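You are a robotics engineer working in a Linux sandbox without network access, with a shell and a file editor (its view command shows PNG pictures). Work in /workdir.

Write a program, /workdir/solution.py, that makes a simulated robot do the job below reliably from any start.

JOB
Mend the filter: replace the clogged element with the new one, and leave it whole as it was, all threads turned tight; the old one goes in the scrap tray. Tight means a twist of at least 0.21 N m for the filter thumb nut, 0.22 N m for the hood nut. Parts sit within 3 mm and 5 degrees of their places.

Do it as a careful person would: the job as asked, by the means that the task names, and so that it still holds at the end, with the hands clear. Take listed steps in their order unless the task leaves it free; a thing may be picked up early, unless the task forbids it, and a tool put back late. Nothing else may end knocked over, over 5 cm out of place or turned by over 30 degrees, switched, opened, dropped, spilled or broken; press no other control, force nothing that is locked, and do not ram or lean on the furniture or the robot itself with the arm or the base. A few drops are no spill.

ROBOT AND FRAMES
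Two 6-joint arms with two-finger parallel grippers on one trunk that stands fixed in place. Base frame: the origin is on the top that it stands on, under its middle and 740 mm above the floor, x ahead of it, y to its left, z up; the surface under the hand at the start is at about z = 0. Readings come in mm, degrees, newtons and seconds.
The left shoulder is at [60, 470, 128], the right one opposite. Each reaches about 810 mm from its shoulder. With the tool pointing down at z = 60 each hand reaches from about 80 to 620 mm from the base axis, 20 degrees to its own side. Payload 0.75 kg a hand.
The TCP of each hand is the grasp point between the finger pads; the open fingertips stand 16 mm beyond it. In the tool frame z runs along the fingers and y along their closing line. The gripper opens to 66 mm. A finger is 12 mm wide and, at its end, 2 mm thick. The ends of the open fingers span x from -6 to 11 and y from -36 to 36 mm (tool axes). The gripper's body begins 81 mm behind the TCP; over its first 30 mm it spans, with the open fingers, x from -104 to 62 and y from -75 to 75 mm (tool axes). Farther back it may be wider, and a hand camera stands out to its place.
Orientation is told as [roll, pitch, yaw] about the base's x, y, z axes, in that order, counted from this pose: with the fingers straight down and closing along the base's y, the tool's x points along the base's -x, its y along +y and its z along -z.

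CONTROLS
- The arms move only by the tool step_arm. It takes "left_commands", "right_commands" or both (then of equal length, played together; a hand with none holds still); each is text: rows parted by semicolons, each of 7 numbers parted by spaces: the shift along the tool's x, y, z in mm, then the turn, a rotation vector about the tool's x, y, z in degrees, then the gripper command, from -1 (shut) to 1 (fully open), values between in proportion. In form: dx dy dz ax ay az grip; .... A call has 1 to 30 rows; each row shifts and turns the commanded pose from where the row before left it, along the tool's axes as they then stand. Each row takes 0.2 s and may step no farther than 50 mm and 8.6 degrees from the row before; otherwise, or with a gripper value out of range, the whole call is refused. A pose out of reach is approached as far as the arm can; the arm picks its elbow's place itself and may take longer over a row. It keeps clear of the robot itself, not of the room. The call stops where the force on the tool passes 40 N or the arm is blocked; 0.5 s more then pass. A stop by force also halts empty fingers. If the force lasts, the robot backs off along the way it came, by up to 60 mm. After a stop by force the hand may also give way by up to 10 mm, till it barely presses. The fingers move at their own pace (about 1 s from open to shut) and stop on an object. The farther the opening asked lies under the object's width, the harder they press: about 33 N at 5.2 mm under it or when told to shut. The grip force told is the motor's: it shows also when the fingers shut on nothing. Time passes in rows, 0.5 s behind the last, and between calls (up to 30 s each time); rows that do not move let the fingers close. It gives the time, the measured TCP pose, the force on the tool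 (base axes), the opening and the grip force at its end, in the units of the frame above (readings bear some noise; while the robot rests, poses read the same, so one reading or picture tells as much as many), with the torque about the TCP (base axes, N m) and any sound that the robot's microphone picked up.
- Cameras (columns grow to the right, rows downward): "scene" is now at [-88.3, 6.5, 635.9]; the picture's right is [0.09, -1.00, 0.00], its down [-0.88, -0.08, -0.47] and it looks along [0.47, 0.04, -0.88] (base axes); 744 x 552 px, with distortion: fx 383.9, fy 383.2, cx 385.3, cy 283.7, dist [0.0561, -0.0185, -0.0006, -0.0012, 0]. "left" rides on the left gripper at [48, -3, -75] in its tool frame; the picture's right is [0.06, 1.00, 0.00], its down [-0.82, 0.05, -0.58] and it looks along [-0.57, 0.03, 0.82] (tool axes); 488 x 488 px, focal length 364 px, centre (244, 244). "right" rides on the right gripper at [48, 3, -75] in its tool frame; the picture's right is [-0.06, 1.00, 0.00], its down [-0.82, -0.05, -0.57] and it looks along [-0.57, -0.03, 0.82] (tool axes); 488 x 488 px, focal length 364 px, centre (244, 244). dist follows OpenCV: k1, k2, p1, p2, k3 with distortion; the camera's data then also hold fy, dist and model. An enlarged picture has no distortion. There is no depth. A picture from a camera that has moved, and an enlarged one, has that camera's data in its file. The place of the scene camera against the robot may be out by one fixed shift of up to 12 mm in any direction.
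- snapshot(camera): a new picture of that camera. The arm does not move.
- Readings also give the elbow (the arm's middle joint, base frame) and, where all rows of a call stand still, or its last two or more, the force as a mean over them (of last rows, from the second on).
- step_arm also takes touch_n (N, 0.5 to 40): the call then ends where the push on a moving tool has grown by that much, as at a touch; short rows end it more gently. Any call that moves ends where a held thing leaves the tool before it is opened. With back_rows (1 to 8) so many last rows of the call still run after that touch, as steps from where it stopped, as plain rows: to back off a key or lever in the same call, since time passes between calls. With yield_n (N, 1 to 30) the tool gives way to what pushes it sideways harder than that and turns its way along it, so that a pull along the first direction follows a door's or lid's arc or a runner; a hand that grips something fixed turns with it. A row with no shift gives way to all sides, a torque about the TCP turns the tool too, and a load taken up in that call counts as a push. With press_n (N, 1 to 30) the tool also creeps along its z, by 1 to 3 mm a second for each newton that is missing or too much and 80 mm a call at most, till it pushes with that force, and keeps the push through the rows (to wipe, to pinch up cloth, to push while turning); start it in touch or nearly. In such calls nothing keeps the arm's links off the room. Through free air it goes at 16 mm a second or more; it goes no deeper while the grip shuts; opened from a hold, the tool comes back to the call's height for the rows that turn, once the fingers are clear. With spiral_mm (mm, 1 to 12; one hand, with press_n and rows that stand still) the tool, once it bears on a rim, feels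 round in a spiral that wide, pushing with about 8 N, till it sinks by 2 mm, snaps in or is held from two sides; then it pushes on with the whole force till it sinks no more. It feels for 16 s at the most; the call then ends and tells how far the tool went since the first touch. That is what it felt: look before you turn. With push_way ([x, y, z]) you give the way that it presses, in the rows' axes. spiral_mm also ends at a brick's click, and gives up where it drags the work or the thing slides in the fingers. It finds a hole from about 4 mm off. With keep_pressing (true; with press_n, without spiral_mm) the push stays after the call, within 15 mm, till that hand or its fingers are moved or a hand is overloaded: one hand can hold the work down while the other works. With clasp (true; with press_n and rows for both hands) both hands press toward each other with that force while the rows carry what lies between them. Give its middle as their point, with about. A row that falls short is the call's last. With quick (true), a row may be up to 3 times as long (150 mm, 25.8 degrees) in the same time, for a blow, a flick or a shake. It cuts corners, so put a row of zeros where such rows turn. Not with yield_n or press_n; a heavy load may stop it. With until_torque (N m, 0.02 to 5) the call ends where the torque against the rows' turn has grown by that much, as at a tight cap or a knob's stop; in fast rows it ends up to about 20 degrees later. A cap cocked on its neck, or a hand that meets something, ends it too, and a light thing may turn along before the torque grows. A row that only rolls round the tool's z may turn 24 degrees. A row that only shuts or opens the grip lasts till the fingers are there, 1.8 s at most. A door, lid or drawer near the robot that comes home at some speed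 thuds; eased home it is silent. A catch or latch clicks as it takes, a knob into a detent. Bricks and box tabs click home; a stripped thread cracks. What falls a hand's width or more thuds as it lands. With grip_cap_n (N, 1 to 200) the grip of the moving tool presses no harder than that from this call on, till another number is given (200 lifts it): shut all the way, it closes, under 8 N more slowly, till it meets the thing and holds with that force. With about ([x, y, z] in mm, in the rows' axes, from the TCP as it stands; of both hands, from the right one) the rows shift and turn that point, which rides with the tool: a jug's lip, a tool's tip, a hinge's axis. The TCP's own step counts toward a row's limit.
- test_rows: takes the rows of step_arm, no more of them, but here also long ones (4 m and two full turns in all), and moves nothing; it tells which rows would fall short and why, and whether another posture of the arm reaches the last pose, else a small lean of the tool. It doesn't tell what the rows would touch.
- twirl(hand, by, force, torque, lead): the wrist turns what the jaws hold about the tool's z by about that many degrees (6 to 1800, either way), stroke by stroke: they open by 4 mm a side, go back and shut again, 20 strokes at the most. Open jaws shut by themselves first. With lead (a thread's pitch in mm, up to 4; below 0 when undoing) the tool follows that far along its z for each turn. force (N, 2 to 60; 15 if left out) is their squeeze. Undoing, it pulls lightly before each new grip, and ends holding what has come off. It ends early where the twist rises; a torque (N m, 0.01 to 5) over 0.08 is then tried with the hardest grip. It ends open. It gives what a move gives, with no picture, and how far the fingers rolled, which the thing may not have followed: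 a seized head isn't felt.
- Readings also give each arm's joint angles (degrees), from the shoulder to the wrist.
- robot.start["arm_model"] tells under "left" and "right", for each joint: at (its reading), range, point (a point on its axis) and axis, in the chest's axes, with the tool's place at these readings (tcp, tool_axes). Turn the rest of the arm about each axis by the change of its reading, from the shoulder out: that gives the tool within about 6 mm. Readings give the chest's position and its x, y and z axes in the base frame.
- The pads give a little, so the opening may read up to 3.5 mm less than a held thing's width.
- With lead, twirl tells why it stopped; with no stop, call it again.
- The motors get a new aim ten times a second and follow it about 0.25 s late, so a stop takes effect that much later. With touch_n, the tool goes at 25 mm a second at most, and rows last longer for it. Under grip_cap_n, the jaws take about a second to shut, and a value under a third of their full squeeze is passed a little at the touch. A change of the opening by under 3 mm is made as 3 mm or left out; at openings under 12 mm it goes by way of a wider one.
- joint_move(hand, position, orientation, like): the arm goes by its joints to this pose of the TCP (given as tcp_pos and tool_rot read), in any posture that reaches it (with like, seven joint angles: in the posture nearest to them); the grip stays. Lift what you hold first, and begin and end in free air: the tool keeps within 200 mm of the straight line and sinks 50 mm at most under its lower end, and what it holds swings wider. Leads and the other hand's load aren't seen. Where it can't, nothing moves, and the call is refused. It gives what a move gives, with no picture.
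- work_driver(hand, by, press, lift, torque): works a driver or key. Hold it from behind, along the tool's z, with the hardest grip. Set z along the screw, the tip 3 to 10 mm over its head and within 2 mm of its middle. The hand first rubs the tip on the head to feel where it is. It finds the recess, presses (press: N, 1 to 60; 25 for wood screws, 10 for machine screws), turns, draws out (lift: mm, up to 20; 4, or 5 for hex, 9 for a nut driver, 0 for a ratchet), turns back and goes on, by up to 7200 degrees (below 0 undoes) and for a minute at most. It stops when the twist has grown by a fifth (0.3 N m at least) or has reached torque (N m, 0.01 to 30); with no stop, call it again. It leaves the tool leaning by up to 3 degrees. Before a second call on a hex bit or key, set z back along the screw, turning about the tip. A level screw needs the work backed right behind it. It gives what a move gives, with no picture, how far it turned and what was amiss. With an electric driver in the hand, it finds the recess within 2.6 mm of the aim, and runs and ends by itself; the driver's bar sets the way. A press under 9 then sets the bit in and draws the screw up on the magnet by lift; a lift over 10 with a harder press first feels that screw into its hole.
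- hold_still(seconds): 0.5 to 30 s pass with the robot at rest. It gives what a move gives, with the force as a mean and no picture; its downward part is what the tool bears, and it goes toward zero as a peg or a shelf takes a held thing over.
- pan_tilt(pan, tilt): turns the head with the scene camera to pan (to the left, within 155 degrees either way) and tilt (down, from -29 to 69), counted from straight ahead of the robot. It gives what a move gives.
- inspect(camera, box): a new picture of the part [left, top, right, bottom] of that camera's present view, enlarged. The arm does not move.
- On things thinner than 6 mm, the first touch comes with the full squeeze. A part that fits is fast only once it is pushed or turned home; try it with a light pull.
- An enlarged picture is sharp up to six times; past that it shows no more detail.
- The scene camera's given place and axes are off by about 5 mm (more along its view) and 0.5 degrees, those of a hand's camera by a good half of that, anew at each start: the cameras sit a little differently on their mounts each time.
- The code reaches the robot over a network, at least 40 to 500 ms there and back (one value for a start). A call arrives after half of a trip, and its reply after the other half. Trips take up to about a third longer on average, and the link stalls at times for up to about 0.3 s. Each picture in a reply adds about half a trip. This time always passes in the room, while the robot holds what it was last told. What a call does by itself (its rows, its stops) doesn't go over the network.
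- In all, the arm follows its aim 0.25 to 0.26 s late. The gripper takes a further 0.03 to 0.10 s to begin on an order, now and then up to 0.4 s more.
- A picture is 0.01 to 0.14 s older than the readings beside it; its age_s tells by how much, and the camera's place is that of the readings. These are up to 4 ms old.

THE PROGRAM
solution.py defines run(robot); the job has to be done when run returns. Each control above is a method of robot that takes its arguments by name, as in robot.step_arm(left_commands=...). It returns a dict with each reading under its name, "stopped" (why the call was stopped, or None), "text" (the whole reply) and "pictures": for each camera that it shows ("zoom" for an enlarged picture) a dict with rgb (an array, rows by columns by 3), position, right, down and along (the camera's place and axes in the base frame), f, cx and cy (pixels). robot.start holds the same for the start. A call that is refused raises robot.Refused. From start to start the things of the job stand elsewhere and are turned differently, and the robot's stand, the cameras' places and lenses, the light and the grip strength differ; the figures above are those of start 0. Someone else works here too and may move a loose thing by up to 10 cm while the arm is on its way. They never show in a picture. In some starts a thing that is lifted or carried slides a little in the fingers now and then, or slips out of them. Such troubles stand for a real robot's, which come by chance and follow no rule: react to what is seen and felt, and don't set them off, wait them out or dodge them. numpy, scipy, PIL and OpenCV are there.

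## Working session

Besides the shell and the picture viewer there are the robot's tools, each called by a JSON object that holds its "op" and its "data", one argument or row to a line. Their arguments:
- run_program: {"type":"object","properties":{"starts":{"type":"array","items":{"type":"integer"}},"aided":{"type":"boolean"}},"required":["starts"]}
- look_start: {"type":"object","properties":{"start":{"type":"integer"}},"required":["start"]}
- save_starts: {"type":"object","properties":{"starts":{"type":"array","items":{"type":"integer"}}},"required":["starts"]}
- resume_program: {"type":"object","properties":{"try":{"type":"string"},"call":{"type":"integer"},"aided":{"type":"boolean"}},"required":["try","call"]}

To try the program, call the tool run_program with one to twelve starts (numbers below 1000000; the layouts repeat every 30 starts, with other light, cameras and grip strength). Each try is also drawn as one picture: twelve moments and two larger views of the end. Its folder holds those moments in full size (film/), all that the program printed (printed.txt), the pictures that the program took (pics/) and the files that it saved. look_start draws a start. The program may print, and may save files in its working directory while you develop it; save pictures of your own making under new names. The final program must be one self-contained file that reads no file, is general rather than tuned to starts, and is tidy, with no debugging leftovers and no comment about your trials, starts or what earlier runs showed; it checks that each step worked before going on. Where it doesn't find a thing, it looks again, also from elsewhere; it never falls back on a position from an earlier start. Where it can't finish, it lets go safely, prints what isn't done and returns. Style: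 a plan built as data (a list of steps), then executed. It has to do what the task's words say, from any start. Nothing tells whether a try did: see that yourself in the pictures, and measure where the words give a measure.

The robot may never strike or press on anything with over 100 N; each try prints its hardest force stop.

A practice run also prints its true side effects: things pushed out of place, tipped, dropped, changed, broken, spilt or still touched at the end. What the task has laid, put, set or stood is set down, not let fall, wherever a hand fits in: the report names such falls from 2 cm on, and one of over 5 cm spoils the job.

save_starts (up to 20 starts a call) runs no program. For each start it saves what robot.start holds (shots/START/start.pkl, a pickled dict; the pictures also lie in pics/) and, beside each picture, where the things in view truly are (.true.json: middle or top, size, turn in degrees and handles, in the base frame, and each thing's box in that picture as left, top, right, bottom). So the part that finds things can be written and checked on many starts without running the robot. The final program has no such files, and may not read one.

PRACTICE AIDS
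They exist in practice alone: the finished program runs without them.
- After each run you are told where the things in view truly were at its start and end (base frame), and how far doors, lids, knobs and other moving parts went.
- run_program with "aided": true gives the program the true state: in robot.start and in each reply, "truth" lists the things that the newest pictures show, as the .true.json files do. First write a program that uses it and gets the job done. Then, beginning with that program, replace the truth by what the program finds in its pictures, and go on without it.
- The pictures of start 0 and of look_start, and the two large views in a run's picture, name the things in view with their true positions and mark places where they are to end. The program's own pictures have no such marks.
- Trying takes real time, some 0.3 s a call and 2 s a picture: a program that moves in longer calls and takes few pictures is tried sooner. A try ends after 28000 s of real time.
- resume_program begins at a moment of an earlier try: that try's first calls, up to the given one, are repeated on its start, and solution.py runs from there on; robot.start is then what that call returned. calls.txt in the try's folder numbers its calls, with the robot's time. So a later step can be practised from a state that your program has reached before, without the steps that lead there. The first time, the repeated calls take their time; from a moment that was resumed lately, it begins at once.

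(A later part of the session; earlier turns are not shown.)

```bash
cd /workdir/dev && cat src/6_job.py
```

```text
# ---------------------------------------------------------------- the job

ROUGHLY = (2.5, 2.5)
STANDING_LEEWAY = (3, 3, 2.5, 0.5, 0.5, 0.01)
SURE = 0.5                      # the share of a thing's edges that a picture has to bear out
STROKE = 305.0                  # of the wrist, turning a nut
SEARCH = [STILL, STILL] + [size * spin(2, angle)[:, 0] for size in (1.6, 3.0) for angle in (0, 180, 90, 270, 45, 225, 135, 315)]


class Job:
    """The steps of the plan, and what they are made of."""

    def __init__(self, robot):
        self.robot, self.bench = robot, Bench()
        self.arms = Arm(robot, "right"), Arm(robot, "left")
        self.camera_error = STILL

    # getting about

    def move(self, arm, goal):
        """Go round all things to the goal. One arm works at a time, so the other goes to rest first."""
        for other in self.arms:
            if other is not arm:
                self.rest(other)
        arm.travel(arm.sweep(self.bench.route(arm, goal), 24 if arm.held else 34))

    def rest(self, arm):
        goal = pose((250, -520 * arm.mirror, 300), tool_axes(-15 * arm.mirror))
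        if norm(arm.miss(goal)[:3]) > 50:
            arm.travel(arm.sweep(self.bench.route(arm, goal), 34))
            arm.relax()

    def rise(self, arm, by):
        """Go straight up, as far as the arm reaches."""
        goals = [shifted(arm.tool, height * UP) for height in np.arange(by, 0, -4)]
        for goal in filter(arm.reaches, goals):
            return arm.go(goal, 10, ROUGHLY)

    # looking

    def overview(self, pan=0):
        self.robot.pan_tilt(pan=pan, tilt=62)
        view = View(self.robot.snapshot(camera="scene")["pictures"]["scene"])
        view.frame = shifted(view.frame, -self.camera_error)
        return Overview(view)

    def close_up(self, pixel):
        rows, columns = self.bench.overview.view.mask.shape
        left, top = np.clip(np.rint(pixel) - (80, 60), 0, (columns - 160, rows - 120)).astype(int).tolist()
        view = View(self.robot.inspect(camera="scene", box=[left, top, left + 160, top + 120])["pictures"]["zoom"])
        view.frame = shifted(view.frame, -self.camera_error)
        return view

    def find_filter(self):
        """Find the filter, whose known size also tells how high the head camera truly is."""
        for pan in (0, -20, 20):
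            overview = self.overview(pan)
            self.bench.filter, _ = overview.filter()
            shown, under = self.bench.filter_parts()
            move, share = locate(overview.view, shown, (20, 20, 0), (8, 8, 10, 0.3, 0.3, 3), under, 2.0)
            if share > SURE:
                found = move @ self.bench.filter
                self.bench.filter = standing(found[:3, 3] * [1, 1, 0], bearing(found[:, 0]))
                self.camera_error = self.camera_error + found[2, 3] * UP
                return
        self.bench.filter = None
        raise Trouble("the filter is not to be seen")

    def survey(self, pan=0):
        """Look over the table for the tray, the leaflet and the parts that are not on the rod."""
        bench = self.bench
        for arm in self.arms:
            self.rest(arm)
        bench.overview = overview = self.overview(pan)
        (tray, red), (leaflet, pale) = overview.tray(), overview.leaflet()
        bench.tray, bench.leaflet = tray if red > 0.6 else None, leaflet if pale > 0.4 else None
        wanted, sightings = [part for part in (*AS_FOUND, NEW_ELEMENT) if part not in bench.stack and all(arm.held is not part for arm in self.arms)], []
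        for pixel in overview.strays([thing for thing in bench.fixtures() if thing[0] is not TRAY]):
            view = self.close_up(pixel)
            for part in wanted:
                start = pose(bench.ground_under(overview.view.ground(pixel, part.height / 2)[0]))
                reach = 15 + part.height / 3
                move, share = locate(view, [(part, start)], (reach, reach, 0), STANDING_LEEWAY, grid=2.0)
                frame = pose(bench.ground_under((move @ start)[:3, 3]))
                if overview.shows_warm(part, frame) == part.warm:
                    sightings.append((share, part, frame))
        bench.loose = {}
        for share, part, frame in sorted(sightings, key=lambda sighting: -sighting[0]):
            if share > 0.3 and part not in bench.loose and all(norm((frame - other)[:3, 3]) > 25 for other in bench.loose.values()):
                bench.loose[part] = frame
        return sightings

    def sight_filter(self, arm, view, reach=4):
        """Set the arm right by a picture of the filter. Tells whether it shows the filter as it should be."""
        shown, under = self.bench.filter_parts()
        return arm.calibrate(view, shown, under + ([(arm.held, arm.load)] if arm.held else []), reach, 0.45) >= 0.45

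    def sight_part(self, arm, part, reach):
        """Find a loose part near where it is thought to stand."""
        arm.relax()
        frame = self.bench.loose[part]
        move, share = locate(arm.look(), [(part, frame)], (reach, reach, 0), STANDING_LEEWAY)
        if share < SURE:
            raise Trouble(f"the {part.name} is not where it was")
        self.bench.loose[part] = pose((move @ frame)[:3, 3])

    def sight_load(self, arm):
        """See how the held part sits in the fingers. Gives the picture."""
        self.check_hold(arm)
        arm.relax()
        view = arm.look()
        view.frame, frame = arm.mount, view.frame
        for reach, turn in ((3, 3), (10, 12)):
            move, share = locate(view, [(arm.held, inv(arm.grip))], (reach, 0, reach), (reach * 0.7, 0.4, reach * 0.7, 0.7, turn, 0.01), grid=1.0)
            if share > SURE:
                arm.grip, view.frame = inv(squared(move @ inv(arm.grip), [0, 1, 0])), frame
                return view
        raise Trouble(f"the {arm.held.name} sits awry in the fingers")

    def check_hold(self, arm):
        if not arm.grips(arm.held):
            raise Trouble(f"the {arm.held.name} is not properly held")

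    # taking

    def rod_in_reach(self, arm, part, lean):
        heading = arm.heading_to(self.bench.filter[:3, 3])
        return all(arm.reaches(self.bench.on_rod(height, heading) @ part.grip(lean)) for height in (part.seat, ROD_TOP + 20))

    def merit(self, arm, part, lean, place):
        """How well the arm can hold the part at a place, or on the rod if that is None; under 0 it can't."""
        if place is None:
            out = norm((self.bench.filter[:3, 3] - arm.shoulder)[:2])
            return 40 - out / 25 if lean in part.leans and self.rod_in_reach(arm, part, lean) else -1.0
        return self.bench.stance(arm, part, place, part.grip(lean))[1]

    def handler(self, part, *places):
        """The arm and lean that serve best at all these places, or None."""
        options = [(min(self.merit(arm, part, lean, place) for place in places), arm, lean)
                   for arm in self.arms for lean in sorted({0, 20, *part.leans})]
        options = [(merit - lean / 5, arm, lean) for merit, arm, lean in options if merit > 0]
        return max(options, key=lambda option: option[0])[1:] if options else None

    def whereabouts(self, part):
        if part in self.bench.stack:
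            return None
        if part not in self.bench.loose:
            raise Trouble(f"the {part.name} is not to be seen")
        return self.bench.ground_under(self.bench.loose[part][:3, 3])

    def grasp(self, arm, part, goal):
        arm.go(goal, 6)
        arm.shut()
        if not arm.grips(part):
            raise Trouble(f"the fingers missed the {part.name}")

    def check_stack(self, arm):
        arm.relax()
        if not self.sight_filter(arm, arm.look(), 8):
            raise Trouble("the filter does not look as it should")

    def over_stack(self, arm, goal):
        """Bring the open hand over this grip on the filter, and look."""
        height = self.bench.top + 16 + TIP - goal[2, 3]
        self.move(arm, shifted(goal, height * UP))
        arm.go(shifted(goal, min(height, 45) * UP), 10, ROUGHLY)
        self.check_stack(arm)

    def leave_stack(self, arm):
        """Let go of the top part, look that it sits right, and lift the hand clear."""
        self.let_go(arm)
        self.rise(arm, 35)
        self.check_stack(arm)
        self.rise(arm, self.bench.top + 16 + TIP - arm.tool[2, 3])

    def take_off(self, arm, part, lean):
        """Take the top part off the rod."""
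        bench = self.bench
        heading = arm.heading_to(bench.filter[:3, 3])
        self.over_stack(arm, bench.on_rod(bench.stack[part], heading) @ part.grip(lean))
        if part.pitch:
            self.unscrew(arm, part, heading)
        else:
            self.grasp(arm, part, bench.on_rod(bench.stack[part], heading) @ part.grip(lean))
        del bench.stack[part]
        arm.held, arm.grip, arm.lean = part, part.grip(lean), lean
        arm.go(bench.on_rod(ROD_TOP + 14, bearing(arm.load[:, 0])) @ arm.grip, 6, ROUGHLY)
        self.sight_load(arm)

    def unscrew(self, arm, nut, heading):
        """Turn the nut stroke by stroke till a light pull lifts it."""
        bench = self.bench
        arm.play(arm.rows_to_roll(STROKE / 2))
        for _ in range(16):
            self.grasp(arm, nut, bench.on_rod(bench.stack[nut], heading - STROKE / 2) @ nut.grip(0))
            arm.play(arm.rows_to_relax() + arm.rows_to_roll(-STROKE, 16))
            bench.stack[nut] = min(bench.stack[nut] + nut.pitch * STROKE / 360, nut.seat + 6 * nut.pitch)
            if not arm.feel(shifted(arm.tool, 12 * UP), 4):
                return
            arm.release(opening_for(nut), STROKE)
        raise Trouble(f"the {nut.name} does not come loose")

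    def pick_up(self, arm, part, lean):
        """Take a part from the table."""
        bench, grip = self.bench, part.grip(lean)
        heading, _ = bench.stance(arm, part, self.whereabouts(part), grip)

        def goal(rise):
            return standing(bench.loose[part][:3, 3] + rise * UP, heading) @ grip

        self.move(arm, goal(HOVER))
        self.sight_part(arm, part, 18)
        arm.play(arm.rows_to_grip(opening_for(part)))
        arm.go(goal(18), 10, ROUGHLY)
        self.sight_part(arm, part, 4)
        self.grasp(arm, part, goal(0))
        del bench.loose[part]
        arm.held, arm.grip, arm.lean = part, grip, lean
        self.rise(arm, 20)
        self.sight_load(arm)
        self.rise(arm, HOVER - 20)

    def take(self, part, *destinations):
        """Take the part from where it is with an arm that can bring it to the destination. Gives that arm."""
        for arm in self.arms:
            if arm.held is part:
                if all(self.merit(arm, part, arm.lean, place) > 0 for place in destinations):
                    return arm
                self.set_aside(part, *destinations)
        source = self.whereabouts(part)
        choice = self.handler(part, source, *destinations)
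        if not choice and destinations:
            self.set_aside(part, *destinations)
            source = self.whereabouts(part)
            choice = self.handler(part, source, *destinations)
        if not choice:
            raise Trouble(f"the {part.name} is out of reach")
        (self.take_off if source is None else self.pick_up)(choice[0], part, choice[1])
        return choice[0]

    # putting

    def let_go(self, arm):
        arm.held = None
        arm.release(arm.width + 24)

    def bring_over(self, arm, place):
        """Carry the held part to above this place. Gives its heading there and a picture."""
        heading, _ = self.bench.stance(arm, arm.held, place, arm.grip)
        self.move(arm, standing(place + HOVER * UP, heading) @ arm.grip)
        return heading, self.sight_load(arm)

    def set_down(self, arm, place, heading):
        """Stand the held part at the place under it."""
        part = arm.held
        arm.go(standing(place + 10 * UP, heading) @ arm.grip, 10, (1.5, 2))
        if not arm.feel(standing(place - 18 * UP, heading) @ arm.grip):
            raise Trouble(f"the {part.name} finds nothing to stand on")
        self.check_hold(arm)
        if arm.load[2, 3] > place[2] + 9:
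            raise Trouble(f"something is under the {part.name}")
        self.bench.loose[part] = pose(arm.load[:3, 3])
        self.let_go(arm)
        self.rise(arm, 30)
        self.sight_part(arm, part, 8)
        self.rise(arm, HOVER - 30)

    def lower_on_rod(self, arm, heading, rest):
        """Thread the held part on the rod and down to the height where it should come to rest."""
        bench, height = self.bench, ROD_TOP
        self.move(arm, bench.on_rod(height + 16, heading) @ arm.grip)
        for aside in SEARCH:
            def goal(height):
                return shifted(bench.on_rod(height, heading), aside) @ arm.grip

            arm.go(goal(height + 11), 6, (1.5, 2))
            self.sight_filter(arm, self.sight_load(arm))
            arm.go(goal(height + 4), 4)
            arm.feel(goal(rest - 15), 6.5, goal(arm.load[2, 3]))
            self.check_hold(arm)
            height = min(arm.load[2, 3], ROD_TOP)
            if height < rest + 4 and (not arm.held.pitch or self.start_thread(arm)):
                return
        raise Trouble(f"the {arm.held.name} does not go on")

    def start_thread(self, arm):
        """Turn the nut that is pressed on its thread. Tells whether it has caught."""
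        arm.play(arm.rows_to_roll(STROKE, 10), until_torque=0.15)
        if arm.feel(shifted(arm.tool, 12 * UP), 4):
            return True
        arm.play(arm.rows_to_roll(-STROKE, 16))
        return False

    # the steps

    def prepare(self):
        """Find out where things stand, and how the arms and their cameras truly lie."""
        for arm in self.arms:
            self.rest(arm)
            arm.mount, share = camera_on_tool(arm.look().picture, arm.given_mount, arm.width)
        self.find_filter()
        self.survey()
        middle = self.bench.on_rod(100)[:3, 3]
        for arm in sorted(self.arms, key=lambda arm: -norm(arm.shoulder - middle)):
            heading, good = arm.heading_to(middle), 0
            for aside, lean in ((0, 25), (0, 0), (45, 0), (-45, 0), (0, 42), (20, 30), (-20, 30)):
                goal = arm.aimed_at(middle, 255, heading + aside, lean)
                if good < 4 and arm.reaches(goal) and self.bench.clearance([goal], arm.width) > ROOM:
                    self.move(arm, goal)
                    arm.relax()
                    good += self.sight_filter(arm, arm.look(), 10 if good else 45)
            if good < 2:
                raise Trouble(f"the {arm.side} hand can't make out the filter")

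    def set_aside(self, part, *destinations):
        """Stand the part on the table, where an arm can take it on to the rod or to the given destination."""
        if part in self.bench.loose and not destinations:
            return
        arm = self.take(part)
        for place in self.bench.free_places(arm, part):
            if self.bench.stance(arm, part, place, arm.grip)[1] > 15 and self.handler(part, place, *(destinations or [None])):
                return self.set_down(arm, place, self.bring_over(arm, place)[0])
        raise Trouble(f"there is no room for the {part.name}")

    def scrap(self, part):
        """Stand the part in the middle of the tray."""
        bench = self.bench
        if bench.tray is None:
            raise Trouble("the scrap tray is not to be seen")
        if part in bench.loose and self.whereabouts(part)[2] == TRAY_FLOOR:
            return
        place = bench.ground_under(bench.tray[:3, 3])
        arm = self.take(part, place)
        heading, view = self.bring_over(arm, place)
        overview = Overview(view)
        view.mask[overview.covered([(part, arm.load)])] = 0
        tray, red = overview.tray()
        if red < 0.4 or norm(tray[:2, 3] - place[:2]) > 20:
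            raise Trouble("the scrap tray is not where it was")
        self.set_down(arm, place, heading)

    def put_on(self, part):
        bench = self.bench
        arm = self.take(part, None)
        heading = arm.heading_to(bench.filter[:3, 3])
        if part.pitch:
            self.lower_on_rod(arm, heading + STROKE / 2, part.seat + 6.3 * part.pitch)
        else:
            self.lower_on_rod(arm, heading, part.seat)
        bench.stack[part] = part.seat + 5.3 * part.pitch
        self.leave_stack(arm)

    def tighten(self, nut):
        bench, idle = self.bench, 0.05
        arm, _ = self.handler(nut, None)
        heading = arm.heading_to(bench.filter[:3, 3])
        self.over_stack(arm, bench.on_rod(bench.stack[nut], heading) @ nut.grip(0))
        arm.play(arm.rows_to_roll(-STROKE / 2))
        for _ in range(14):
            self.grasp(arm, nut, bench.on_rod(bench.stack[nut], heading + STROKE / 2) @ nut.grip(0))
            arm.relax()
            start = arm.joints[5]
            if arm.play(arm.rows_to_roll(STROKE - 15, 5), until_torque=0.1) and arm.twist < idle + 0.08:
                idle = max(arm.twist, 0.02)
            elif self.draw_up(arm, idle + nut.tight + 0.1) > idle + nut.tight + 0.03:
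                bench.stack[nut] = nut.seat
                return self.leave_stack(arm)
            turn = abs(arm.joints[5] - start)
            bench.stack[nut] = max(bench.stack[nut] - nut.pitch * turn / 360, nut.seat)
            arm.release(opening_for(nut), -turn)
        raise Trouble(f"the {nut.name} does not get tight")

    def draw_up(self, arm, twist):
        """Turn on by small steps till the wrist feels this twist. Gives the most that it felt."""
        most = 0.0
        for _ in range(30):
            if most >= twist or abs(arm.joints[5]) > HIGHEST[5] - 3:
                break
            arm.play(arm.rows_to_roll(2.5))
            most = max(most, arm.twist)
        return most

    def withdraw(self):
        """Take the hands away and look that the clogged element is still in the tray."""
        self.survey()
        self.scrap(OLD_ELEMENT)
        for arm in self.arms:
            self.rest(arm)

    # after a trouble

    def get_clear(self, arm):
        """Lift the hand out of its work, with the part if it still holds that."""
        bench = self.bench
        arm.wait(2)
        if not (arm.held and arm.grips(arm.held)):
            self.let_go(arm)
        lowest = min(arm.tool[2, 3] - TIP, arm.load[2, 3] if arm.held else np.inf)
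        at_rod = norm((arm.tool - bench.filter)[:2, 3]) < 40 if bench.filter is not None else False
        height = (bench.top + 16 if at_rod else HOVER) - lowest
        if at_rod and arm.held and height > 12 and arm.feel(shifted(arm.tool, 12 * UP), 4):
            bench.stack[arm.held] = arm.load[2, 3]
            self.let_go(arm)
        self.rise(arm, height)

    def recover(self, pan):
        for arm in self.arms:
            self.get_clear(arm)
        if self.bench.filter is not None:
            self.survey(pan)


PLAN = [
    (Job.prepare,),
    (Job.set_aside, HOOD_NUT),
    (Job.set_aside, HOOD),
    (Job.set_aside, THUMB_NUT),
    (Job.set_aside, CLAMP),
    (Job.set_aside, CHARCOAL),
    (Job.set_aside, BAFFLE),
    (Job.scrap, OLD_ELEMENT),
    (Job.put_on, NEW_ELEMENT),
    (Job.put_on, BAFFLE),
    (Job.put_on, CHARCOAL),
    (Job.put_on, CLAMP),
    (Job.put_on, THUMB_NUT),
    (Job.tighten, THUMB_NUT),
    (Job.put_on, HOOD),
    (Job.put_on, HOOD_NUT),
    (Job.tighten, HOOD_NUT),
    (Job.withdraw,),
]
```

```bash
cd /workdir/dev && cat spy.py build.sh; cat off.py
```

```text
# ================= DEBUG HELPERS =================
import pickle, time, traceback, sys, os
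from PIL import Image
np.set_printoptions(precision=1, suppress=True, linewidth=220)
LOG = open("log.txt", "w", buffering=1)
class Spy:
    def __init__(s, robot):
        s.r = robot; s.start = robot.start; s.Refused = robot.Refused; s.log = []; s.truth = {}; s.base = 0; s.last = robot.start; s.fresh = set()
        s.note(robot.start)
    def note(s, rep):
        if rep.get("pictures"):
            s.fresh = set()
            for t in rep.get("truth", []) or []:
                if "centre" in t:
                    o = s.truth.get(t["name"]); j = getattr(s, "job", None)
                    held = j and any(a.held and a.held.name == t["name"] for a in j.arms)
                    if o and not held and o["centre"][2] < 80 and t["centre"][2] < 80 and norm(np.subtract(o["centre"], t["centre"])[:2]) < 115 and (norm(np.subtract(o["centre"], t["centre"])) > 4 or abs(o.get("tilt", 0) - t.get("tilt", 0)) > 5):
                        say("    !! MOVED", t["name"], o["centre"], "->", t["centre"], "tilt", t.get("tilt"))
                    s.truth[t["name"]] = t; s.fresh.add(t["name"])
    def __getattr__(s, name):
        if name in ("job", "busy"): raise AttributeError(name)
        f = getattr(s.r, name)
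        def call(**k):
            rep = f(**k); s.log.append((name, k, {a: b for a, b in rep.items() if a not in ("pictures", "truth")})); s.note(rep)
            if "clock" in rep: s.last = rep
            if rep.get("stopped") and "until_torque" not in k: say("    stopped:", rep["stopped"])
            for line in rep.get("text", "").split("\n"):
                if "sound" in line.lower() or "heard" in line.lower(): say("    ", line[:150])
            return rep
        return call
SPY = [None]
def say(*a):
    r = SPY[0]; print(f"[{len(r.log) + r.base}]" if r else "", *a, file=LOG)
def tr(name):
    r = SPY[0]; t = r.truth.get(name)
    if not t: return ""
    return f"{'' if name in r.fresh else 'old '}true {t['centre'][:2]} z{t['foot_top_z'][0]} tilt {t.get('tilt')} yaw {t.get('yaw')}"
def hook(cls, name, after):
    f = getattr(cls, name)
    def g(*a, **k):
        out = f(*a, **k); after(out, *a, **k); return out
    g.__name__ = name; setattr(cls, name, g)
SHARES = []
_locate = locate
def locate(*a, **k):
    out = _locate(*a, **k); SHARES.append(round(float(out[1]), 2)); return out
def shares():
    s = list(SHARES); SHARES.clear(); return s
_cal = Arm.calibrate
def _calibrate(arm, *a, **k):
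    t = arm.tool; s = _cal(arm, *a, **k); say(f"  cal {arm.side} {s:.2f}", (arm.tool - t)[:3, 3], arm.errors); return s
Arm.calibrate = _calibrate
def _grip(arm):
    g = arm.grip; n = min(arm.held.leans + (0, 20), key=lambda l: norm(turn_of(arm.held.grip(l)[:3, :3] @ g[:3, :3].T))); d = arm.held.grip(n) @ inv(g)
    return f"slid {carried(g, [2, 0, TIP]) - carried(arm.held.grip(n), [2, 0, TIP])} {turn_of(d[:3, :3])}"
hook(Job, "sight_load", lambda o, j, arm: say("  load", shares(), _grip(arm), f"w {arm.width} at", arm.load[:3, 3], tr(arm.held.name)))
hook(Job, "sight_part", lambda o, j, arm, part, *a: say("  part", shares(), j.bench.loose[part][:3, 3], tr(part.name)))
hook(Job, "grasp", lambda o, j, arm, part, goal: say(f"  grasp {arm.side} w {arm.width} miss", arm.miss(goal)[:3]))
hook(Job, "draw_up", lambda o, j, arm, *a: say(f"  draw_up {o:.2f} of", a, f"q6 {arm.joints[5]:.0f}"))
hook(Job, "find_filter", lambda o, j: say("  filter", shares(), j.bench.filter[:3, 3], j.camera_error, tr("hood nut")))
hook(Job, "survey", lambda o, j, *a: (shares(), say("  survey", {p.name: (f[:3, 3].round().tolist(), round(tilt_of(f))) for p, f in j.bench.loose.items()}, "tray", j.bench.tray is not None and j.bench.tray[:2, 3], "leaflet", j.bench.leaflet is not None and j.bench.leaflet[:2, 3])))
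hook(Arm, "feel", lambda o, arm, goal, *a, **k: say(f"  feel {bool(o)} F {arm.force} tw {arm.twist:.2f}", "load" if arm.held else "tool", (arm.load if arm.held else arm.tool)[:3, 3]))
_cot = camera_on_tool
def camera_on_tool(*a):
    o = _cot(*a); say(f"  mount {o[1]:.2f}", (o[0] - a[1])[:3, 3]); return o
def checkpoint(job, k):
    r = job.robot; ov = job.bench.overview
    state = dict(job=dict((a, b) for a, b in job.__dict__.items() if a not in ("robot", "arms", "bench")), arms=[{a: b for a, b in arm.__dict__.items() if a != "robot"} for arm in job.arms],
                 bench={a: b for a, b in job.bench.__dict__.items() if a != "overview"}, truth=r.truth, call=len(r.log) + r.base, step=k)
    def enc(x):
        if isinstance(x, Part): return ("PART", x.name)
        if isinstance(x, dict): return {enc(a): enc(b) for a, b in x.items()}
        if isinstance(x, list): return [enc(a) for a in x]
        return x
    if ov is not None:
        state["ov"] = f"ov{id(ov)}.pkl"
        if not os.path.exists(state["ov"]): pickle.dump((ov.view.picture, ov.view.frame), open(state["ov"], "wb"))
    pickle.dump(enc(state), open(f"ck{state['call']}.pkl", "wb"))
def restore(job, folder, call):
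    names = {p.name: p for p in (*AS_FOUND, NEW_ELEMENT)}
    def dec(x):
        if isinstance(x, tuple) and len(x) == 2 and isinstance(x[0], str) and x[0] == "PART": return names[x[1]]
        if isinstance(x, dict): return {dec(a): dec(b) for a, b in x.items()}
        if isinstance(x, list): return [dec(a) for a in x]
        return x
    st = dec(pickle.load(open(f"{folder}/ck{call}.pkl", "rb")))
    job.__dict__.update(st["job"]); job.bench.__dict__.update(st["bench"]); job.robot.truth = st["truth"]; job.robot.base = st["call"]
    for arm, d in zip(job.arms, st["arms"]): arm.__dict__.update(d)
    if "ov" in st: job.bench.overview = Overview(View(*pickle.load(open(f"{folder}/{st['ov']}", "rb"))))
    return st["step"]
hook(Overview, "tray", lambda o, ov: say(f"  tray {o[1]:.2f}", o[0][:2, 3], tr("scrap tray")))
def run(robot):
    robot = SPY[0] = Spy(robot); job = robot.job = Job(robot); first = 0; troubles = []
    if RESUME: first = restore(job, *RESUME)
    try:
        for k, (step, *args) in list(enumerate(PLAN))[first:]:
            checkpoint(job, k); robot.busy = args[0].name if args else None
            say("==", step.__name__, robot.busy, "t", robot.last["clock"])
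            for attempt, pan in enumerate((0, 0, -15, 15)):
                try:
                    if attempt: job.recover(pan)
                    step(job, *args); break
                except Trouble as e:
                    say("TROUBLE", e, shares(), [(a.side, a.width) for a in job.arms]); troubles.append(f"{len(robot.log)}:{e}"); checkpoint(job, k)
                    robot.hold_still(seconds=2); robot.snapshot(camera="scene"); say("   ", tr(robot.busy))
            else: print("GAVE UP", k); break
        else: print("DONE")
    except Exception as e:
        say(traceback.format_exc()[-900:], shares()); print("CRASH", k, len(robot.log), repr(e))
    print(troubles)
    pickle.dump(robot.log, open("log.pkl", "wb"))
RESUME = None
#!/bin/bash
# usage: build.sh [tail files...]  -> ../solution.py ; always refreshes lib.py
cd /workdir/dev
cat src/*.py > lib.py
cat lib.py "$@" > ../solution.py
"""offline helpers"""
import json, pickle, sys, glob
from lib import *
from PIL import Image
np.set_printoptions(precision=2, suppress=True, linewidth=200)
def arms(run):
    class Rb: start = pickle.load(open('../shots/0/start.pkl', 'rb'))
    out = {}
    for side, c in zip(("right", "left"), pickle.load(open(f'../runs/{run}/cal.pkl', 'rb'))):
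        A = Arm(Rb, side); A.errors, A.doubt, A.mount, A.given_mount = c; out[side] = A
    return out
def pic(run, name):
    p = json.load(open(f'../runs/{run}/pics/{name}.json')); p['rgb'] = np.array(Image.open(f'../runs/{run}/pics/{name}.png').convert('RGB')); return p
def view(AA, run, name, width=66, side=None):
    p = pic(run, name); A = AA[side or name.split('_')[1]]
    A.joints = A.inverse(camera_frame(p) @ inv(A.given_mount)); v = View(p, A.tool @ A.mount); v.joints = A.joints; v.tool = A.tool
    if 'zoom' not in name: mask_fingers(v, A.tool, width)
    return v
def overlay(v, things, others=(), k=3, crop=True, pad=25):
    im = cv2.resize(v.rgb.astype(np.uint8), None, fx=k, fy=k, interpolation=cv2.INTER_CUBIC)
    pts, _ = visible_edges(v, things, others, 2.0); px = v.project(pts)
    for (u, w), ok in zip(px, v.shows(px)):
        if abs(u) < 5000 and abs(w) < 5000: cv2.circle(im, (int(round((u + .5) * k - .5)), int(round((w + .5) * k - .5))), 1, (0, 255, 0) if ok else (255, 0, 0), -1)
    if crop:
        c = (px.min(0) + px.max(0)) / 2; r = (px.max(0) - px.min(0)).max() / 2 + pad
        return np.array(Image.fromarray(im).crop([int(x * k) for x in (c[0] - r, c[1] - r, c[0] + r, c[1] + r)]))
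    return im
def sheet(ims, cols=3, size=480, name='m.png'):
    W = Image.new('RGB', (cols * size, size * ((len(ims) + cols - 1) // cols)))
    for i, im in enumerate(ims):
        I = Image.fromarray(im); s = size / max(I.size); W.paste(I.resize((int(I.size[0] * s), int(I.size[1] * s)), Image.LANCZOS), (i % cols * size, i // cols * size))
    W.save(name)
def bundle(make, p0, sig, obs, lee=(1.5, 1.5, 0.7, .3, .3, .3), reaches=(6, 4, 3, 2, 2, 1.5, 1.5)):
    """obs: list of (view, frame); make(p)->list of (shape, dz)"""
    n = len(p0); x = np.r_[p0, np.zeros(6 * len(obs))]; x0 = x.copy()
    doubt = spread(sig, *[lee] * len(obs))
    def things(x, i): return [(s, nudged(obs[i][1], x[n + 6 * i:n + 6 * i + 6]) @ pose(dz * UP)) for s, dz in make(x[:n])]
    for i, (v, f) in enumerate(obs):
        x[n + 6 * i:n + 6 * i + 3] = best_shift(v, *visible_edges(v, things(x, i)), lattice((6, 6, 0), 1), 1)[0]; x0[n + 6 * i:n + 6 * i + 2] = x[n + 6 * i:n + 6 * i + 2]
    for reach in reaches:
        ms = []
        for i, (v, f) in enumerate(obs):
            pts, tg = visible_edges(v, things(x, i), (), 1.5); m = match_edges(v, pts, tg, reach)
            # derivative of each point wrt dims by nearest-neighbour of perturbed dense models
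            from scipy.spatial import cKDTree
            D = []
            for j in range(n):
                y = x.copy(); y[j] += 0.02; eye = v.frame[:3, 3]
                dense = lambda z: np.vstack([carried(fr, edge_points(s, carried(inv(fr), eye), 1.5)[0]) for s, fr in things(z, i)])
                a, b = dense(x), dense(y)
                if len(a) != len(b): y[j] -= 0.04; b = dense(y); b = 2 * a - b if len(a) == len(b) else a
                D.append(((b - a) / 0.02)[cKDTree(a).query(m.points)[1]] if len(m.points) else np.zeros((0, 3)))
            ms.append((m, np.array(D), x.copy()))
        def misses(z):
            out = []
            for i, (m, D, at) in enumerate(ms):
                mv = nudged(obs[i][1], z[n + 6 * i:n + 6 * i + 6]) @ inv(nudged(obs[i][1], at[n + 6 * i:n + 6 * i + 6]))
                P = carried(mv, m.points + np.tensordot(z[:n] - at[:n], D, 1))
                out.append(((m.view.project(P) - m.spots) * m.normals).sum(1))
            return np.concatenate(out)
        x, cov = solve(misses, x, doubt, reach / 4, x0)
    r = misses(x); print('dims', x[:n], '\n  +-', np.sqrt(np.diag(cov))[:n], 'inl', (np.abs(r) < .9).sum() / sum(m.sought for m, _, _ in ms)); print(x[n:].reshape(-1, 6))
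    return [overlay(v, things(x, i)) for i, (v, f) in enumerate(obs)]
def scene(s, k=1, run='024'):
    return View(pic(f'{run}_start{s}', sorted(glob.glob(f'../runs/{run}_start{s}/pics/*scene.png'))[k].split('/')[-1][:-4]))
NAMES = {p.name: p for p in (*AS_FOUND, NEW_ELEMENT)}
def dec(x):
    if isinstance(x, tuple) and len(x) == 2 and isinstance(x[0], str) and x[0] == "PART": return NAMES[x[1]]
    if isinstance(x, dict): return {dec(a): dec(b) for a, b in x.items()}
    if isinstance(x, list): return [dec(a) for a in x]
    return x
def load_job(run, call=None):
    cks = sorted(int(f.split('/ck')[-1][:-4]) for f in glob.glob(f'../runs/{run}/ck*.pkl'))
    call = cks[-1] if call is None else max(c for c in cks if c <= call)
    st = dec(pickle.load(open(f'../runs/{run}/ck{call}.pkl', 'rb')))
    class Rb: start = pickle.load(open('../shots/0/start.pkl', 'rb'))
    J = Job(Rb); J.__dict__.update(st['job']); J.bench.__dict__.update(st['bench']); J.truth = st['truth']
    for arm, d in zip(J.arms, st['arms']): arm.__dict__.update(d)
    if 'ov' in st: J.bench.overview = Overview(View(*pickle.load(open(f"../runs/{run}/{st['ov']}", 'rb'))))
    return J
def hand_pics(run): return [f.split('/')[-1][:-4] for f in sorted(glob.glob(f'../runs/{run}/pics/*.png'), key=lambda f: int(f.split('/')[-1].split('_')[0])) if 'left' in f or 'right' in f]
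def job_view(J, run, name):
    A = {a.side: a for a in J.arms}; return A[name.split('_')[1]], view(A, run, name, A[name.split('_')[1]].width)
```

```bash
cd /workdir && ls runs | tail -30; for d in runs/027_*; do echo $d; head -c 400 $d/printed.txt; echo; done; nproc; free -g
```

```text
024_start38
024_start40
024_start42
024_start43
024_start51
024_start53
024_start56
024_start59
025_start0
025_start1
026_start2
026_start3
026_start4
026_start5
026_start6
026_start7
026_start8
026_start9
027_start10
027_start11
027_start12
027_start13
027_start14
027_start15
027_start16
027_start17
027_start18
027_start19
027_start20
027_start21
runs/027_start10
GAVE UP 7
['318:the scrap tray is not where it was', '341:the scrap tray is not where it was', '365:the scrap tray is not where it was', '390:the scrap tray is not where it was']

runs/027_start11
GAVE UP 3
['114:the right arm was stopped (stopped in row 7 (right hand): the held thing left the tool; the commanded pose is now the measured one)', '128:the filter hood is not to be seen', '144:the filter does not look as it should', '162:the filter does not look as it should', '181:the filter does not look as it should', '200:the filter does not look as it should']

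runs/027_start12
GAVE UP 7
['312:the left arm was stopped (stopped in row 12 (left hand): the held thing left the tool; the commanded pose is now the measured one)', '329:the clogged element is not to be seen', '345:the clogged element is not to be seen', '362:the clogged element is not to be seen']

runs/027_start13
GAVE UP 7
['330:the scrap tray is not where it was', '352:the scrap tray is not where it was', '375:the scrap tray is not where it was', '400:the scrap tray is not where it was']

runs/027_start14
GAVE UP 7
['295:the scrap tray is not where it was', '316:the scrap tray is not where it was', '339:the scrap tray is not where it was', '362:the scrap tray is not where it was']

runs/027_start15
GAVE UP 7
['302:the scrap tray is not where it was', '323:the scrap tray is not where it was', '345:the scrap tray is not where it was', '365:the scrap tray is not where it was']

runs/027_start16
DONE
[]

runs/027_start17
GAVE UP 7
['326:the scrap tray is not where it was', '350:the scrap tray is not where it was', '372:the scrap tray is not where it was', '396:the scrap tray is not where it was']

runs/027_start18
GAVE UP 7
['301:the scrap tray is not where it was', '322:the scrap tray is not where it was', '345:the scrap tray is not where it was', '368:the scrap tray is not where it was']

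runs/027_start19
DONE
[]

runs/027_start20
GAVE UP 7
['321:the scrap tray is not where it was', '342:the scrap tray is not where it was', '364:the scrap tray is not where it was', '387:the scrap tray is not where it was']

runs/027_start21
GAVE UP 7
['205:the right arm was stopped (stopped in row 11 (right hand): the held thing left the tool; the commanded pose is now the measured one)', '229:the right arm was stopped (stopped in row 13 (right hand): the force on the tool passed its limit at 43 N (the readings are from after the stop); the commanded pose is now the measured one)', '312:the scrap tray is not where it was', '334:the s
2
               total        used        free      shared  buff/cache   available
Mem:               3           0           3           0           0           3
Swap:              0           0           0
```

```bash
cd /workdir && cut -c1-170 runs/027_start19/log.txt | head -150
```

```text
[0] == prepare None t 0.0
[3]   mount 1.00 [2.3 0.1 1. ]
[6]   mount 1.00 [-1.6 -1.4  2.5]
[8]   filter [0.79] [220.4  -1.4   0. ] [0.  0.  1.5] true [220.0, 0.0] z150.0 tilt 0 yaw -90.0
[10]   tray 1.00 [150.3 158.6] old true [151.0, 161.0] z0.0 tilt 0 yaw -57.0
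[12]   survey {'new element': ([169.0, -130.0, 0.0], 0)} tray [150.3 158.6] leaflet [359.7 106. ]
[15]   cal left 0.77 [-0.9 -4.7  1.4] [-0.7 -0.1 -0.1 -0.  -2.3  3.8 -7.2  0.8 -3.3]
[18]   cal left 0.77 [-0.2 -0.3  4. ] [-0.  -1.2  0.6 -0.8 -1.4  5.4 -3.4 -5.4 -3.4]
[21]   cal left 0.74 [-2.2 -0.4 -1.1] [ 0.4 -0.8  0.4 -0.9 -1.5  5.8 -3.1 -4.  -2.6]
[24]   cal left 0.81 [ 2.7 -0.  -0.1] [ 0.4 -0.4  0.2 -0.9 -1.6  6.  -1.  -2.3 -0.7]
[29]   cal right 0.81 [ 1.9 -7.7 -2.5] [-0.1  0.1  0.1  0.5  0.5  0.5  3.  -5.7 -0.4]
[32]   cal right 0.82 [ 0.9 -1.2  3.9] [-0.5 -1.1  0.5  0.8  1.5 -0.2  4.2  0.3 -2.9]
[35]   cal right 0.82 [ 1.4  0.2 -0.9] [-0.6 -0.9  0.5  0.8  1.4 -0.3  5.  -0.1 -1.8]
[38]   cal right 0.75 [-1.4  0.3 -0.4] [-0.4 -0.6  0.3  0.7  1.4 -0.2  4.6 -1.1 -1.1]
[38] == set_aside hood nut t 84.8
[41]   cal right 0.86 [0.2 0.4 0.4] [-0.4 -0.7  0.4  0.7  1.4 -0.2  5.1 -0.3 -0.9]
[45]   grasp right w 34.3 miss [ 0.5  0.  -0.5]
[48]   feel True F [ -4.2 -14.7  -6. ] tw 0.07 tool [219.7  -1.8 173.5]
[52]   grasp right w 34.8 miss [ 0.5 -0.3  0.4]
[55]   feel True F [ -5.8 -19.8  -6.8] tw 0.01 tool [219.6  -1.6 173.9]
[59]   grasp right w 34.8 miss [ 0.5 -0.2 -0.4]
[62]   feel True F [ -5.9 -17.   -4.5] tw -0.07 tool [219.7  -2.  175.4]
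[65]   grasp right w 34.8 miss [0.3 0.3 0.8]
[68]   feel True F [ -6.1 -17.4  -5.3] tw 0.03 tool [219.3  -2.  175.1]
[71]   grasp right w 34.5 miss [0.1 0.4 0.4]
[74]   feel True F [ -6.  -19.   -6.5] tw -0.02 tool [219.2  -2.1 176.1]
[80]   grasp right w 34.1 miss [ 0.4  0.5 -0.5]
[83]   feel True F [ -6.  -18.6  -7.8] tw -0.04 tool [219.4  -2.2 177.7]
[86]   grasp right w 34.1 miss [ 0.5  0.  -0. ]
[92]   feel False F [ -5.6 -16.   -7.1] tw -0.01 tool [219.4  -2.1 188.3]
[95]   load [0.89] slid [-0.5 -0.  -1. ] [-0.1  0.1  0. ] w 34.1 at [220.   -3.2 169.7] true [219.0, -1.0] z168.0 tilt 1 yaw -120.0
[99]   load [0.95] slid [-0.5 -0.  -1. ] [-0.1  0.2  0. ] w 34.1 at [ 259.5 -166.7   54.7] true [260.0, -165.0] z53.0 tilt 1 yaw 48.0
[105]   feel True F [ 1.5 -1.  22. ] tw -0.02 load [ 261.2 -164.6    0.5]
[109]     !! MOVED hood nut [260.0, -165.0, 64.0] -> [261.0, -163.0, 10.0] tilt 0
[109]   part [0.88] [ 261.2 -164.9    0.9] true [261.0, -163.0] z0.0 tilt 0 yaw 50.0
[110] == set_aside filter hood t 232.3
[114]   cal right 0.75 [-0.1  0.3  0.1] [-0.4 -0.7  0.3  0.7  1.5 -0.2  5.  -0.1 -1.1]
[116]   grasp right w 26.8 miss [-0.2 -0.4  0.7]
[119]   load [0.8] slid [-1.6  0.1  0. ] [ 0.1  1.2 -0. ] w 26.4 at [222.1  -2.6 172.7] true [223.0, 0.0] z172.0 tilt 0 yaw -93.0
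[123]   load [0.82] slid [-1.5  0.1 -0. ] [ 0.   1.2 -0. ] w 26.4 at [ 466.9 -572.4   52.5] true [469.0, -573.0] z51.0 tilt 0 yaw -177.0
[128]   feel True F [ 2.  -0.9 17. ] tw -0.01 load [ 472.6 -571.3    1.1]
[132]   part [0.85] [ 470.6 -569.9    1.2] true [472.0, -570.0] z0.0 tilt 0 yaw -177.0
[133] == set_aside filter thumb nut t 282.0
[137]   cal right 0.83 [-0.1 -0.2  0.1] [-0.4 -0.7  0.3  0.7  1.5 -0.2  5.  -0.3 -1.1]
[140]   grasp right w 26.4 miss [0.1 0.3 1. ]
[142]   feel True F [ -4.8 -18.3 -25.9] tw 0.05 tool [219.3  -2.1 131.6]
[145]   grasp right w 26.4 miss [ 0.4 -0.4  0.3]
[148]   feel True F [ -3.5  -9.9 -19.7] tw 0.05 tool [219.6  -1.7 133.2]
[151]   grasp right w 26.6 miss [ 0.5 -0.2  0.3]
[154]   feel True F [ -2.5  -9.1 -19.8] tw 0.10 tool [219.5  -2.  134.4]
[157]   grasp right w 26.6 miss [0.6 0.3 0.8]
[160]   feel True F [ -2.8  -9.8 -23.8] tw 0.10 tool [219.2  -2.2 134.7]
[164]   grasp right w 26.8 miss [0.2 1.4 2. ]
[166]   feel True F [ -4.3 -15.4 -23.9] tw 0.11 tool [218.7  -2.7 134.6]
[169]   grasp right w 26.8 miss [ 0.2 -0.1  0.4]
[172]   feel True F [  0.2  -2.6 -19.9] tw 0.08 tool [219.6  -1.8 137.3]
[175]   grasp right w 26.8 miss [ 0.3  0.4 -0.9]
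[177]   feel True F [ -4.1 -17.  -23.3] tw 0.09 tool [219.   -2.3 139.7]
[180]   grasp right w 26.8 miss [0.3 0.7 1.3]
[185]   feel False F [-0.2  1.1 -7.1] tw -0.02 tool [219.2  -1.8 150. ]
[188]   load [0.91] slid [-0.8  0.1 -1.8] [-0.1  0.3  0. ] w 26.8 at [220.5  -1.8 173.9] true [221.0, 0.0] z174.0 tilt 0 yaw 166.0
[192]   load [0.96] slid [-0.8  0.1 -1.8] [-0.2  0.2  0. ] w 26.8 at [  78.5 -137.4   54.3] true [77.0, -136.0] z55.0 tilt 1 yaw -19.0
[198]   feel True F [ 0.8 -1.7 24. ] tw -0.12 load [  79.8 -134.8   -1.6]
[202]     !! MOVED filter thumb nut [77.0, -136.0, 62.0] -> [78.0, -135.0, 7.0] tilt 0
[202]   part [0.87] [  79.4 -136.    -1.2] true [78.0, -135.0] z0.0 tilt 0 yaw -19.0
[203] == set_aside clamp disc t 441.8
[208]   cal right 0.85 [ 0.  -0.2  0.3] [-0.4 -0.7  0.3  0.8  1.5 -0.2  5.  -0.5 -1. ]
[217]   grasp right w 38.1 miss [-0.6 -0.3 -1. ]
[220]   load [0.92] slid [-0.3  0.1  0.1] [ 0.1 -0.9  0. ] w 38.1 at [220.2  -1.8 173. ] true [220.0, 0.0] z172.0 tilt 0 yaw -91.0
[224]   load [0.82] slid [-0.3  0.  -0.1] [ 0.1 -1.   0. ] w 38.1 at [ 201.1 -228.5   53.7] true [201.0, -227.0] z54.0 tilt 1 yaw -101.0
[228]   feel True F [-0.6 -0.4 23.5] tw 0.12 load [ 199.9 -224.2   -0.5]
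[232]     !! MOVED clamp disc [201.0, -227.0, 59.0] -> [200.0, -224.0, 5.0] tilt 0
[232]   part [0.74] [ 200.5 -224.    -2.3] true [200.0, -224.0] z0.0 tilt 0 yaw -102.0
[233] == set_aside charcoal cartridge t 493.5
[238]   cal right 0.83 [-0.1  0.  -0.1] [-0.4 -0.7  0.3  0.8  1.5 -0.3  5.1 -0.5 -1. ]
[247]   grasp right w 43.8 miss [-0.2  0.9  2.5]
[250]   load [0.87] slid [-1.2 -0.  -3.5] [ 0.2 -0.2  0. ] w 43.8 at [221.3  -0.9 177.8] true [221.0, 1.0] z177.0 tilt 0 yaw -90.0
[254]   load [0.92] slid [-1.2 -0.1 -3.5] [ 0.1 -0.2  0. ] w 43.8 at [ 108.7 -225.4   54.3] true [109.0, -224.0] z55.0 tilt 1 yaw -83.0
[258]   feel True F [-2.4 -1.1 25.3] tw 0.02 load [ 110.2 -223.9   -0.6]
[262]     !! MOVED charcoal cartridge [109.0, -224.0, 65.0] -> [110.0, -223.0, 10.0] tilt 0
[262]   part [0.92] [ 110.5 -224.4   -0.6] true [110.0, -223.0] z0.0 tilt 0 yaw -83.0
[263] == set_aside baffle disc t 548.1
[268]   cal right 0.83 [-0.   0.1 -0.2] [-0.4 -0.7  0.3  0.8  1.5 -0.3  5.2 -0.5 -1.1]
[270]   grasp right w 51.7 miss [-0.3 -0.   0.1]
[274]   load [0.94] slid [-0.6 -0.1 -1. ] [ 0.2 -0.4  0. ] w 51.7 at [221.6  -2.1 171.9] true [221.0, 0.0] z171.0 tilt 0 yaw -90.0
[278]   load [0.99] slid [-0.7 -0.1 -1.1] [ 0.2 -0.4  0. ] w 51.7 at [ 334.5 -226.2   56.1] true [335.0, -225.0] z55.0 tilt 0 yaw -120.0
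[284]   feel True F [ 0.  -0.5 20.9] tw 0.14 load [ 336.3 -222.8    0.7]
[288]     !! MOVED baffle disc [335.0, -225.0, 60.0] -> [337.0, -221.0, 5.0] tilt 0
[288]   part [0.98] [ 336.6 -222.8    0.9] true [337.0, -221.0] z0.0 tilt 0 yaw -121.0
[289] == scrap clogged element t 598.4
[294]   cal right 0.82 [-0.6  0.5 -0.5] [-0.3 -0.7  0.3  0.8  1.6 -0.2  5.2 -0.1 -2.1]
[297]   grasp right w 47.7 miss [ 0.  -2.1 -0.8]
[300]   load [0.83] slid [ 1.5 -0.   0.2] [ 0.   0.2 -0. ] w 47.7 at [219.   -3.1 172.3] true [219.0, -2.0] z172.0 tilt 0 yaw -90.0
[304]   load [0.87] slid [ 1.5 -0.   0.2] [ 0.   0.2 -0. ] w 47.7 at [149.6 156.   56.2] true [149.0, 157.0] z55.0 tilt 1 yaw -80.0
[304]   tray 0.79 [151.5 164.7] true [151.0, 161.0] z0.0 tilt 0 yaw -57.0
[311]   feel True F [-0.5 -1.1  8.9] tw 0.00 load [152.1 159.    5.1]
[315]     !! MOVED clogged element [149.0, 157.0, 78.0] -> [152.0, 160.0, 27.0] tilt 0
[315]   part [0.85] [152.9 158.5   4.5] true [152.0, 160.0] z4.0 tilt 0 yaw -80.0
[316] == put_on new element t 653.0
[320]   part [0.92] [ 170.6 -129.8   -1. ] true [170.0, -128.0] z0.0 tilt 0 yaw 106.0
[324]   part [0.79] [ 171.1 -129.6   -0.8] true [170.0, -128.0] z0.0 tilt 0 yaw 106.0
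[330]   grasp right w 48.6 miss [-0.5 -1.9 -1. ]
[333]   load [0.85] slid [ 0.3  0.1 -0.3] [-0.3 -0.8 -0. ] w 48.6 at [ 171.9 -127.9   21.6] true [171.0, -126.0] z22.0 tilt 0 yaw 105.0
[342]   load [0.84] slid [ 0.2  0.  -0.2] [-0.3 -0.8 -0. ] w 48.6 at [221.3  -2.7 166.3] true [221.0, -1.0] z166.0 tilt 1 yaw 104.0
[342]   cal right 0.76 [0.4 0.1 0.1] [-0.3 -0.7  0.3  0.8  1.6 -0.2  5.8 -0.2 -2. ]
[366]   feel True F [ 0.7  5.1 12.2] tw -0.04 load [221.7  -1.2  28.8]
[370]   cal right 0.74 [-0.4 -0.5  1. ] [-0.2 -0.6  0.3  0.9  1.6 -0.1  6.5 -0.9 -0.6]
[371] == put_on baffle disc t 732.4
[375]   part [0.98] [ 336.7 -222.     1.6] true [337.0, -221.0] z0.0 tilt 0 yaw -121.0
[379]   part [0.96] [ 336.8 -222.3    1.8] true [337.0, -221.0] z0.0 tilt 0 yaw -121.0
[382]   grasp right w 51.5 miss [-1.3 -1.9  0.7]
[385]   load [0.97] slid [ 1.1  0.1 -0.5] [ 0.1 -0.1  0. ] w 51.5 at [ 338.5 -222.    22.8] true [338.0, -221.0] z21.0 tilt 0 yaw -121.0
[392]   load [0.96] slid [ 1.1  0.1 -0.5] [ 0.2 -0.3  0. ] w 51.5 at [219.3  -2.2 166.4] true [220.0, 0.0] z164.0 tilt 1 yaw -92.0
[392]   cal right 0.83 [0.6 0.6 0.1] [-0.1 -0.7  0.5  0.8  1.5 -0.1  7.1 -0.1  0.2]
[398]   feel True F [ 5.5 13.4  4.3] tw 0.01 load [219.8  -2.5 145.4]
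[401]   load [0.95] slid [ 1.2  0.1 -0.6] [ 0.3 -0.1  0. ] w 51.3 at [220.4  -2.4 157.8] true [220.0, -1.0] z156.0 tilt 0 yaw -92.0
[401]   cal right 0.84 [ 0.1  0.3 -0.1] [-0.1 -0.6  0.5  0.8  1.5 -0.1  7.3  0.2  0.5]
[421]   feel True F [ 2.8  9.6 17.8] tw -0.03 load [220.2  -1.5  75.6]
[425]   cal right 0.77 [ 0.  -0.3 -0.4] [-0.1 -0.6  0.5  0.8  1.5 -0.1  7.3 -0.1  0.3]
[426] == put_on charcoal cartridge t 810.0
[430]   part [0.93] [ 110.9 -225.4   -0.6] true [110.0, -223.0] z0.0 tilt 0 yaw -83.0
[434]   part [0.94] [ 111.6 -225.4   -0.2] true [110.0, -223.0] z0.0 tilt 0 yaw -83.0
[437]   grasp right w 44.0 miss [ 0.2 -1.1 -0.4]
[441]   load [0.87] slid [-0.1  0.  -0.1] [-0.1  1.8  0. ] w 44.0 at [ 112.  -226.2   21.2] true [111.0, -224.0] z21.0 tilt 0 yaw -83.0
[448]   load [0.87] slid [-0.1  0.1 -0. ] [-0.2  1.9  0. ] w 44.0 at [220.1  -3.4 168.4] true [220.0, -2.0] z167.0 tilt 1 yaw -91.0
[448]   cal right 0.83 [0.7 0.1 0.6] [-0.2 -0.6  0.5  0.8  1.5 -0.1  7.9  0.1  1. ]
[466]   feel True F [ 1.3  4.6 13.1] tw 0.01 load [221.6  -0.4  83.8]
[470]   cal right 0.72 [-0.5 -0.1 -0.4] [-0.2 -0.6  0.5  0.8  1.5 -0.1  7.5 -0.1  0.7]
[471] == put_on clamp disc t 877.9
[475]   part [0.75] [ 200.7 -225.    -0.7] true [200.0, -224.0] z0.0 tilt 0 yaw -102.0
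[479]   part [0.73] [ 200.7 -225.4    0.4] true [200.0, -224.0] z0.0 tilt 0 yaw -102.0
[489]   grasp right w 37.8 miss [-0.3 -0.6 -0.3]
[492]   load [0.89] slid [-0.3  0.1  0.2] [-0.  -0.6 -0. ] w 37.8 at [ 202.3 -225.7   22. ] true [201.0, -224.0] z22.0 tilt 0 yaw -102.0
[499]   load [0.97] slid [-0.3  0.1  0.3] [-0.1 -0.7 -0. ] w 37.8 at [220.7  -2.7 166.5] true [220.0, -2.0] z165.0 tilt 0 yaw -92.0
[499]   cal right 0.79 [-0.1 -0.1  0.3] [-0.2 -0.6  0.5  0.8  1.5 -0.1  7.4 -0.1  0.9]
[514]   feel True F [ 2.5  7.9 16.4] tw 0.02 load [219.7  -0.5 103.1]
[518]   cal right 0.71 [-0.1 -0.3 -0.3] [-0.2 -0.6  0.5  0.8  1.4 -0.1  7.3 -0.6  0.5]
[519] == put_on filter thumb nut t 946.6
[523]   part [0.94] [  78.9 -137.3   -1.5] true [78.0, -135.0] z0.0 tilt 0 yaw -19.0
[527]   part [0.92] [  79.5 -136.9   -0.6] true [78.0, -135.0] z0.0 tilt 0 yaw -19.0
[529]   grasp right w 26.2 miss [-0.1  0.7  0.3]
[532]   load [0.93] slid [-1.5  0.1 -0.4] [-0.   0.1  0. ] w 26.2 at [  80.3 -134.6   21.6] true [79.0, -133.0] z22.0 tilt 0 yaw -18.0
[538]   load [0.98] slid [-1.3  0.1 -0.9] [-0.1  0.6  0. ] w 26.2 at [221.7  -1.9 167.1] true [222.0, 0.0] z166.0 tilt 1 yaw 118.0
[538]   cal right 0.76 [0.7 0.6 0.2] [-0.2 -0.6  0.6  0.8  1.4 -0.1  7.7  0.3  1.3]
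[551]   feel True F [ 3.4  8.6 18.2] tw -0.03 load [219.7  -1.8 119.8]
[555]   feel True F [ -2.3 -15.1 -25.8] tw -0.02 load [220.8  -2.1 118.1]
[559]   cal right 0.74 [-0.8  0.3 -0.8] [-0.1 -0.6  0.6  0.7  1.4 -0.1  7.   0.6  0.9]
[560] == tighten filter thumb nut t 1015.4
[565]   cal right 0.75 [ 0.2 -1.1 -0. ] [-0.2 -0.6  0.6  0.8  1.4 -0.1  7.1 -0.6  0.3]
[570]   grasp right w 26.2 miss [0.1 0.1 0.5]
```

```bash
cd /workdir && ls runs/027_start19 runs/027_start19/film | head -60; ls runs/027_start19/pics | grep -E "scene|zoom" | grep png
```

```text
runs/027_start19:
calls.txt
ck0.pkl
ck110.pkl
ck133.pkl
ck203.pkl
ck233.pkl
ck263.pkl
ck289.pkl
ck316.pkl
ck371.pkl
ck38.pkl
ck426.pkl
ck471.pkl
ck519.pkl
ck560.pkl
ck621.pkl
ck670.pkl
ck709.pkl
ck765.pkl
film
film.png
log.pkl
log.txt
ov140389096381072.pkl
pics
printed.txt
solution.py

runs/027_start19/film:
00_0s.png
01_48s.png
02_89s.png
03_150s.png
04_241s.png
05_383s.png
06_530s.png
07_732s.png
08_906s.png
09_1117s.png
10_1313s.png
11_1524s.png
000_scene.png
010_scene.png
012_scene.png
013_zoom.png
014_zoom.png
831_scene.png
832_zoom.png
```

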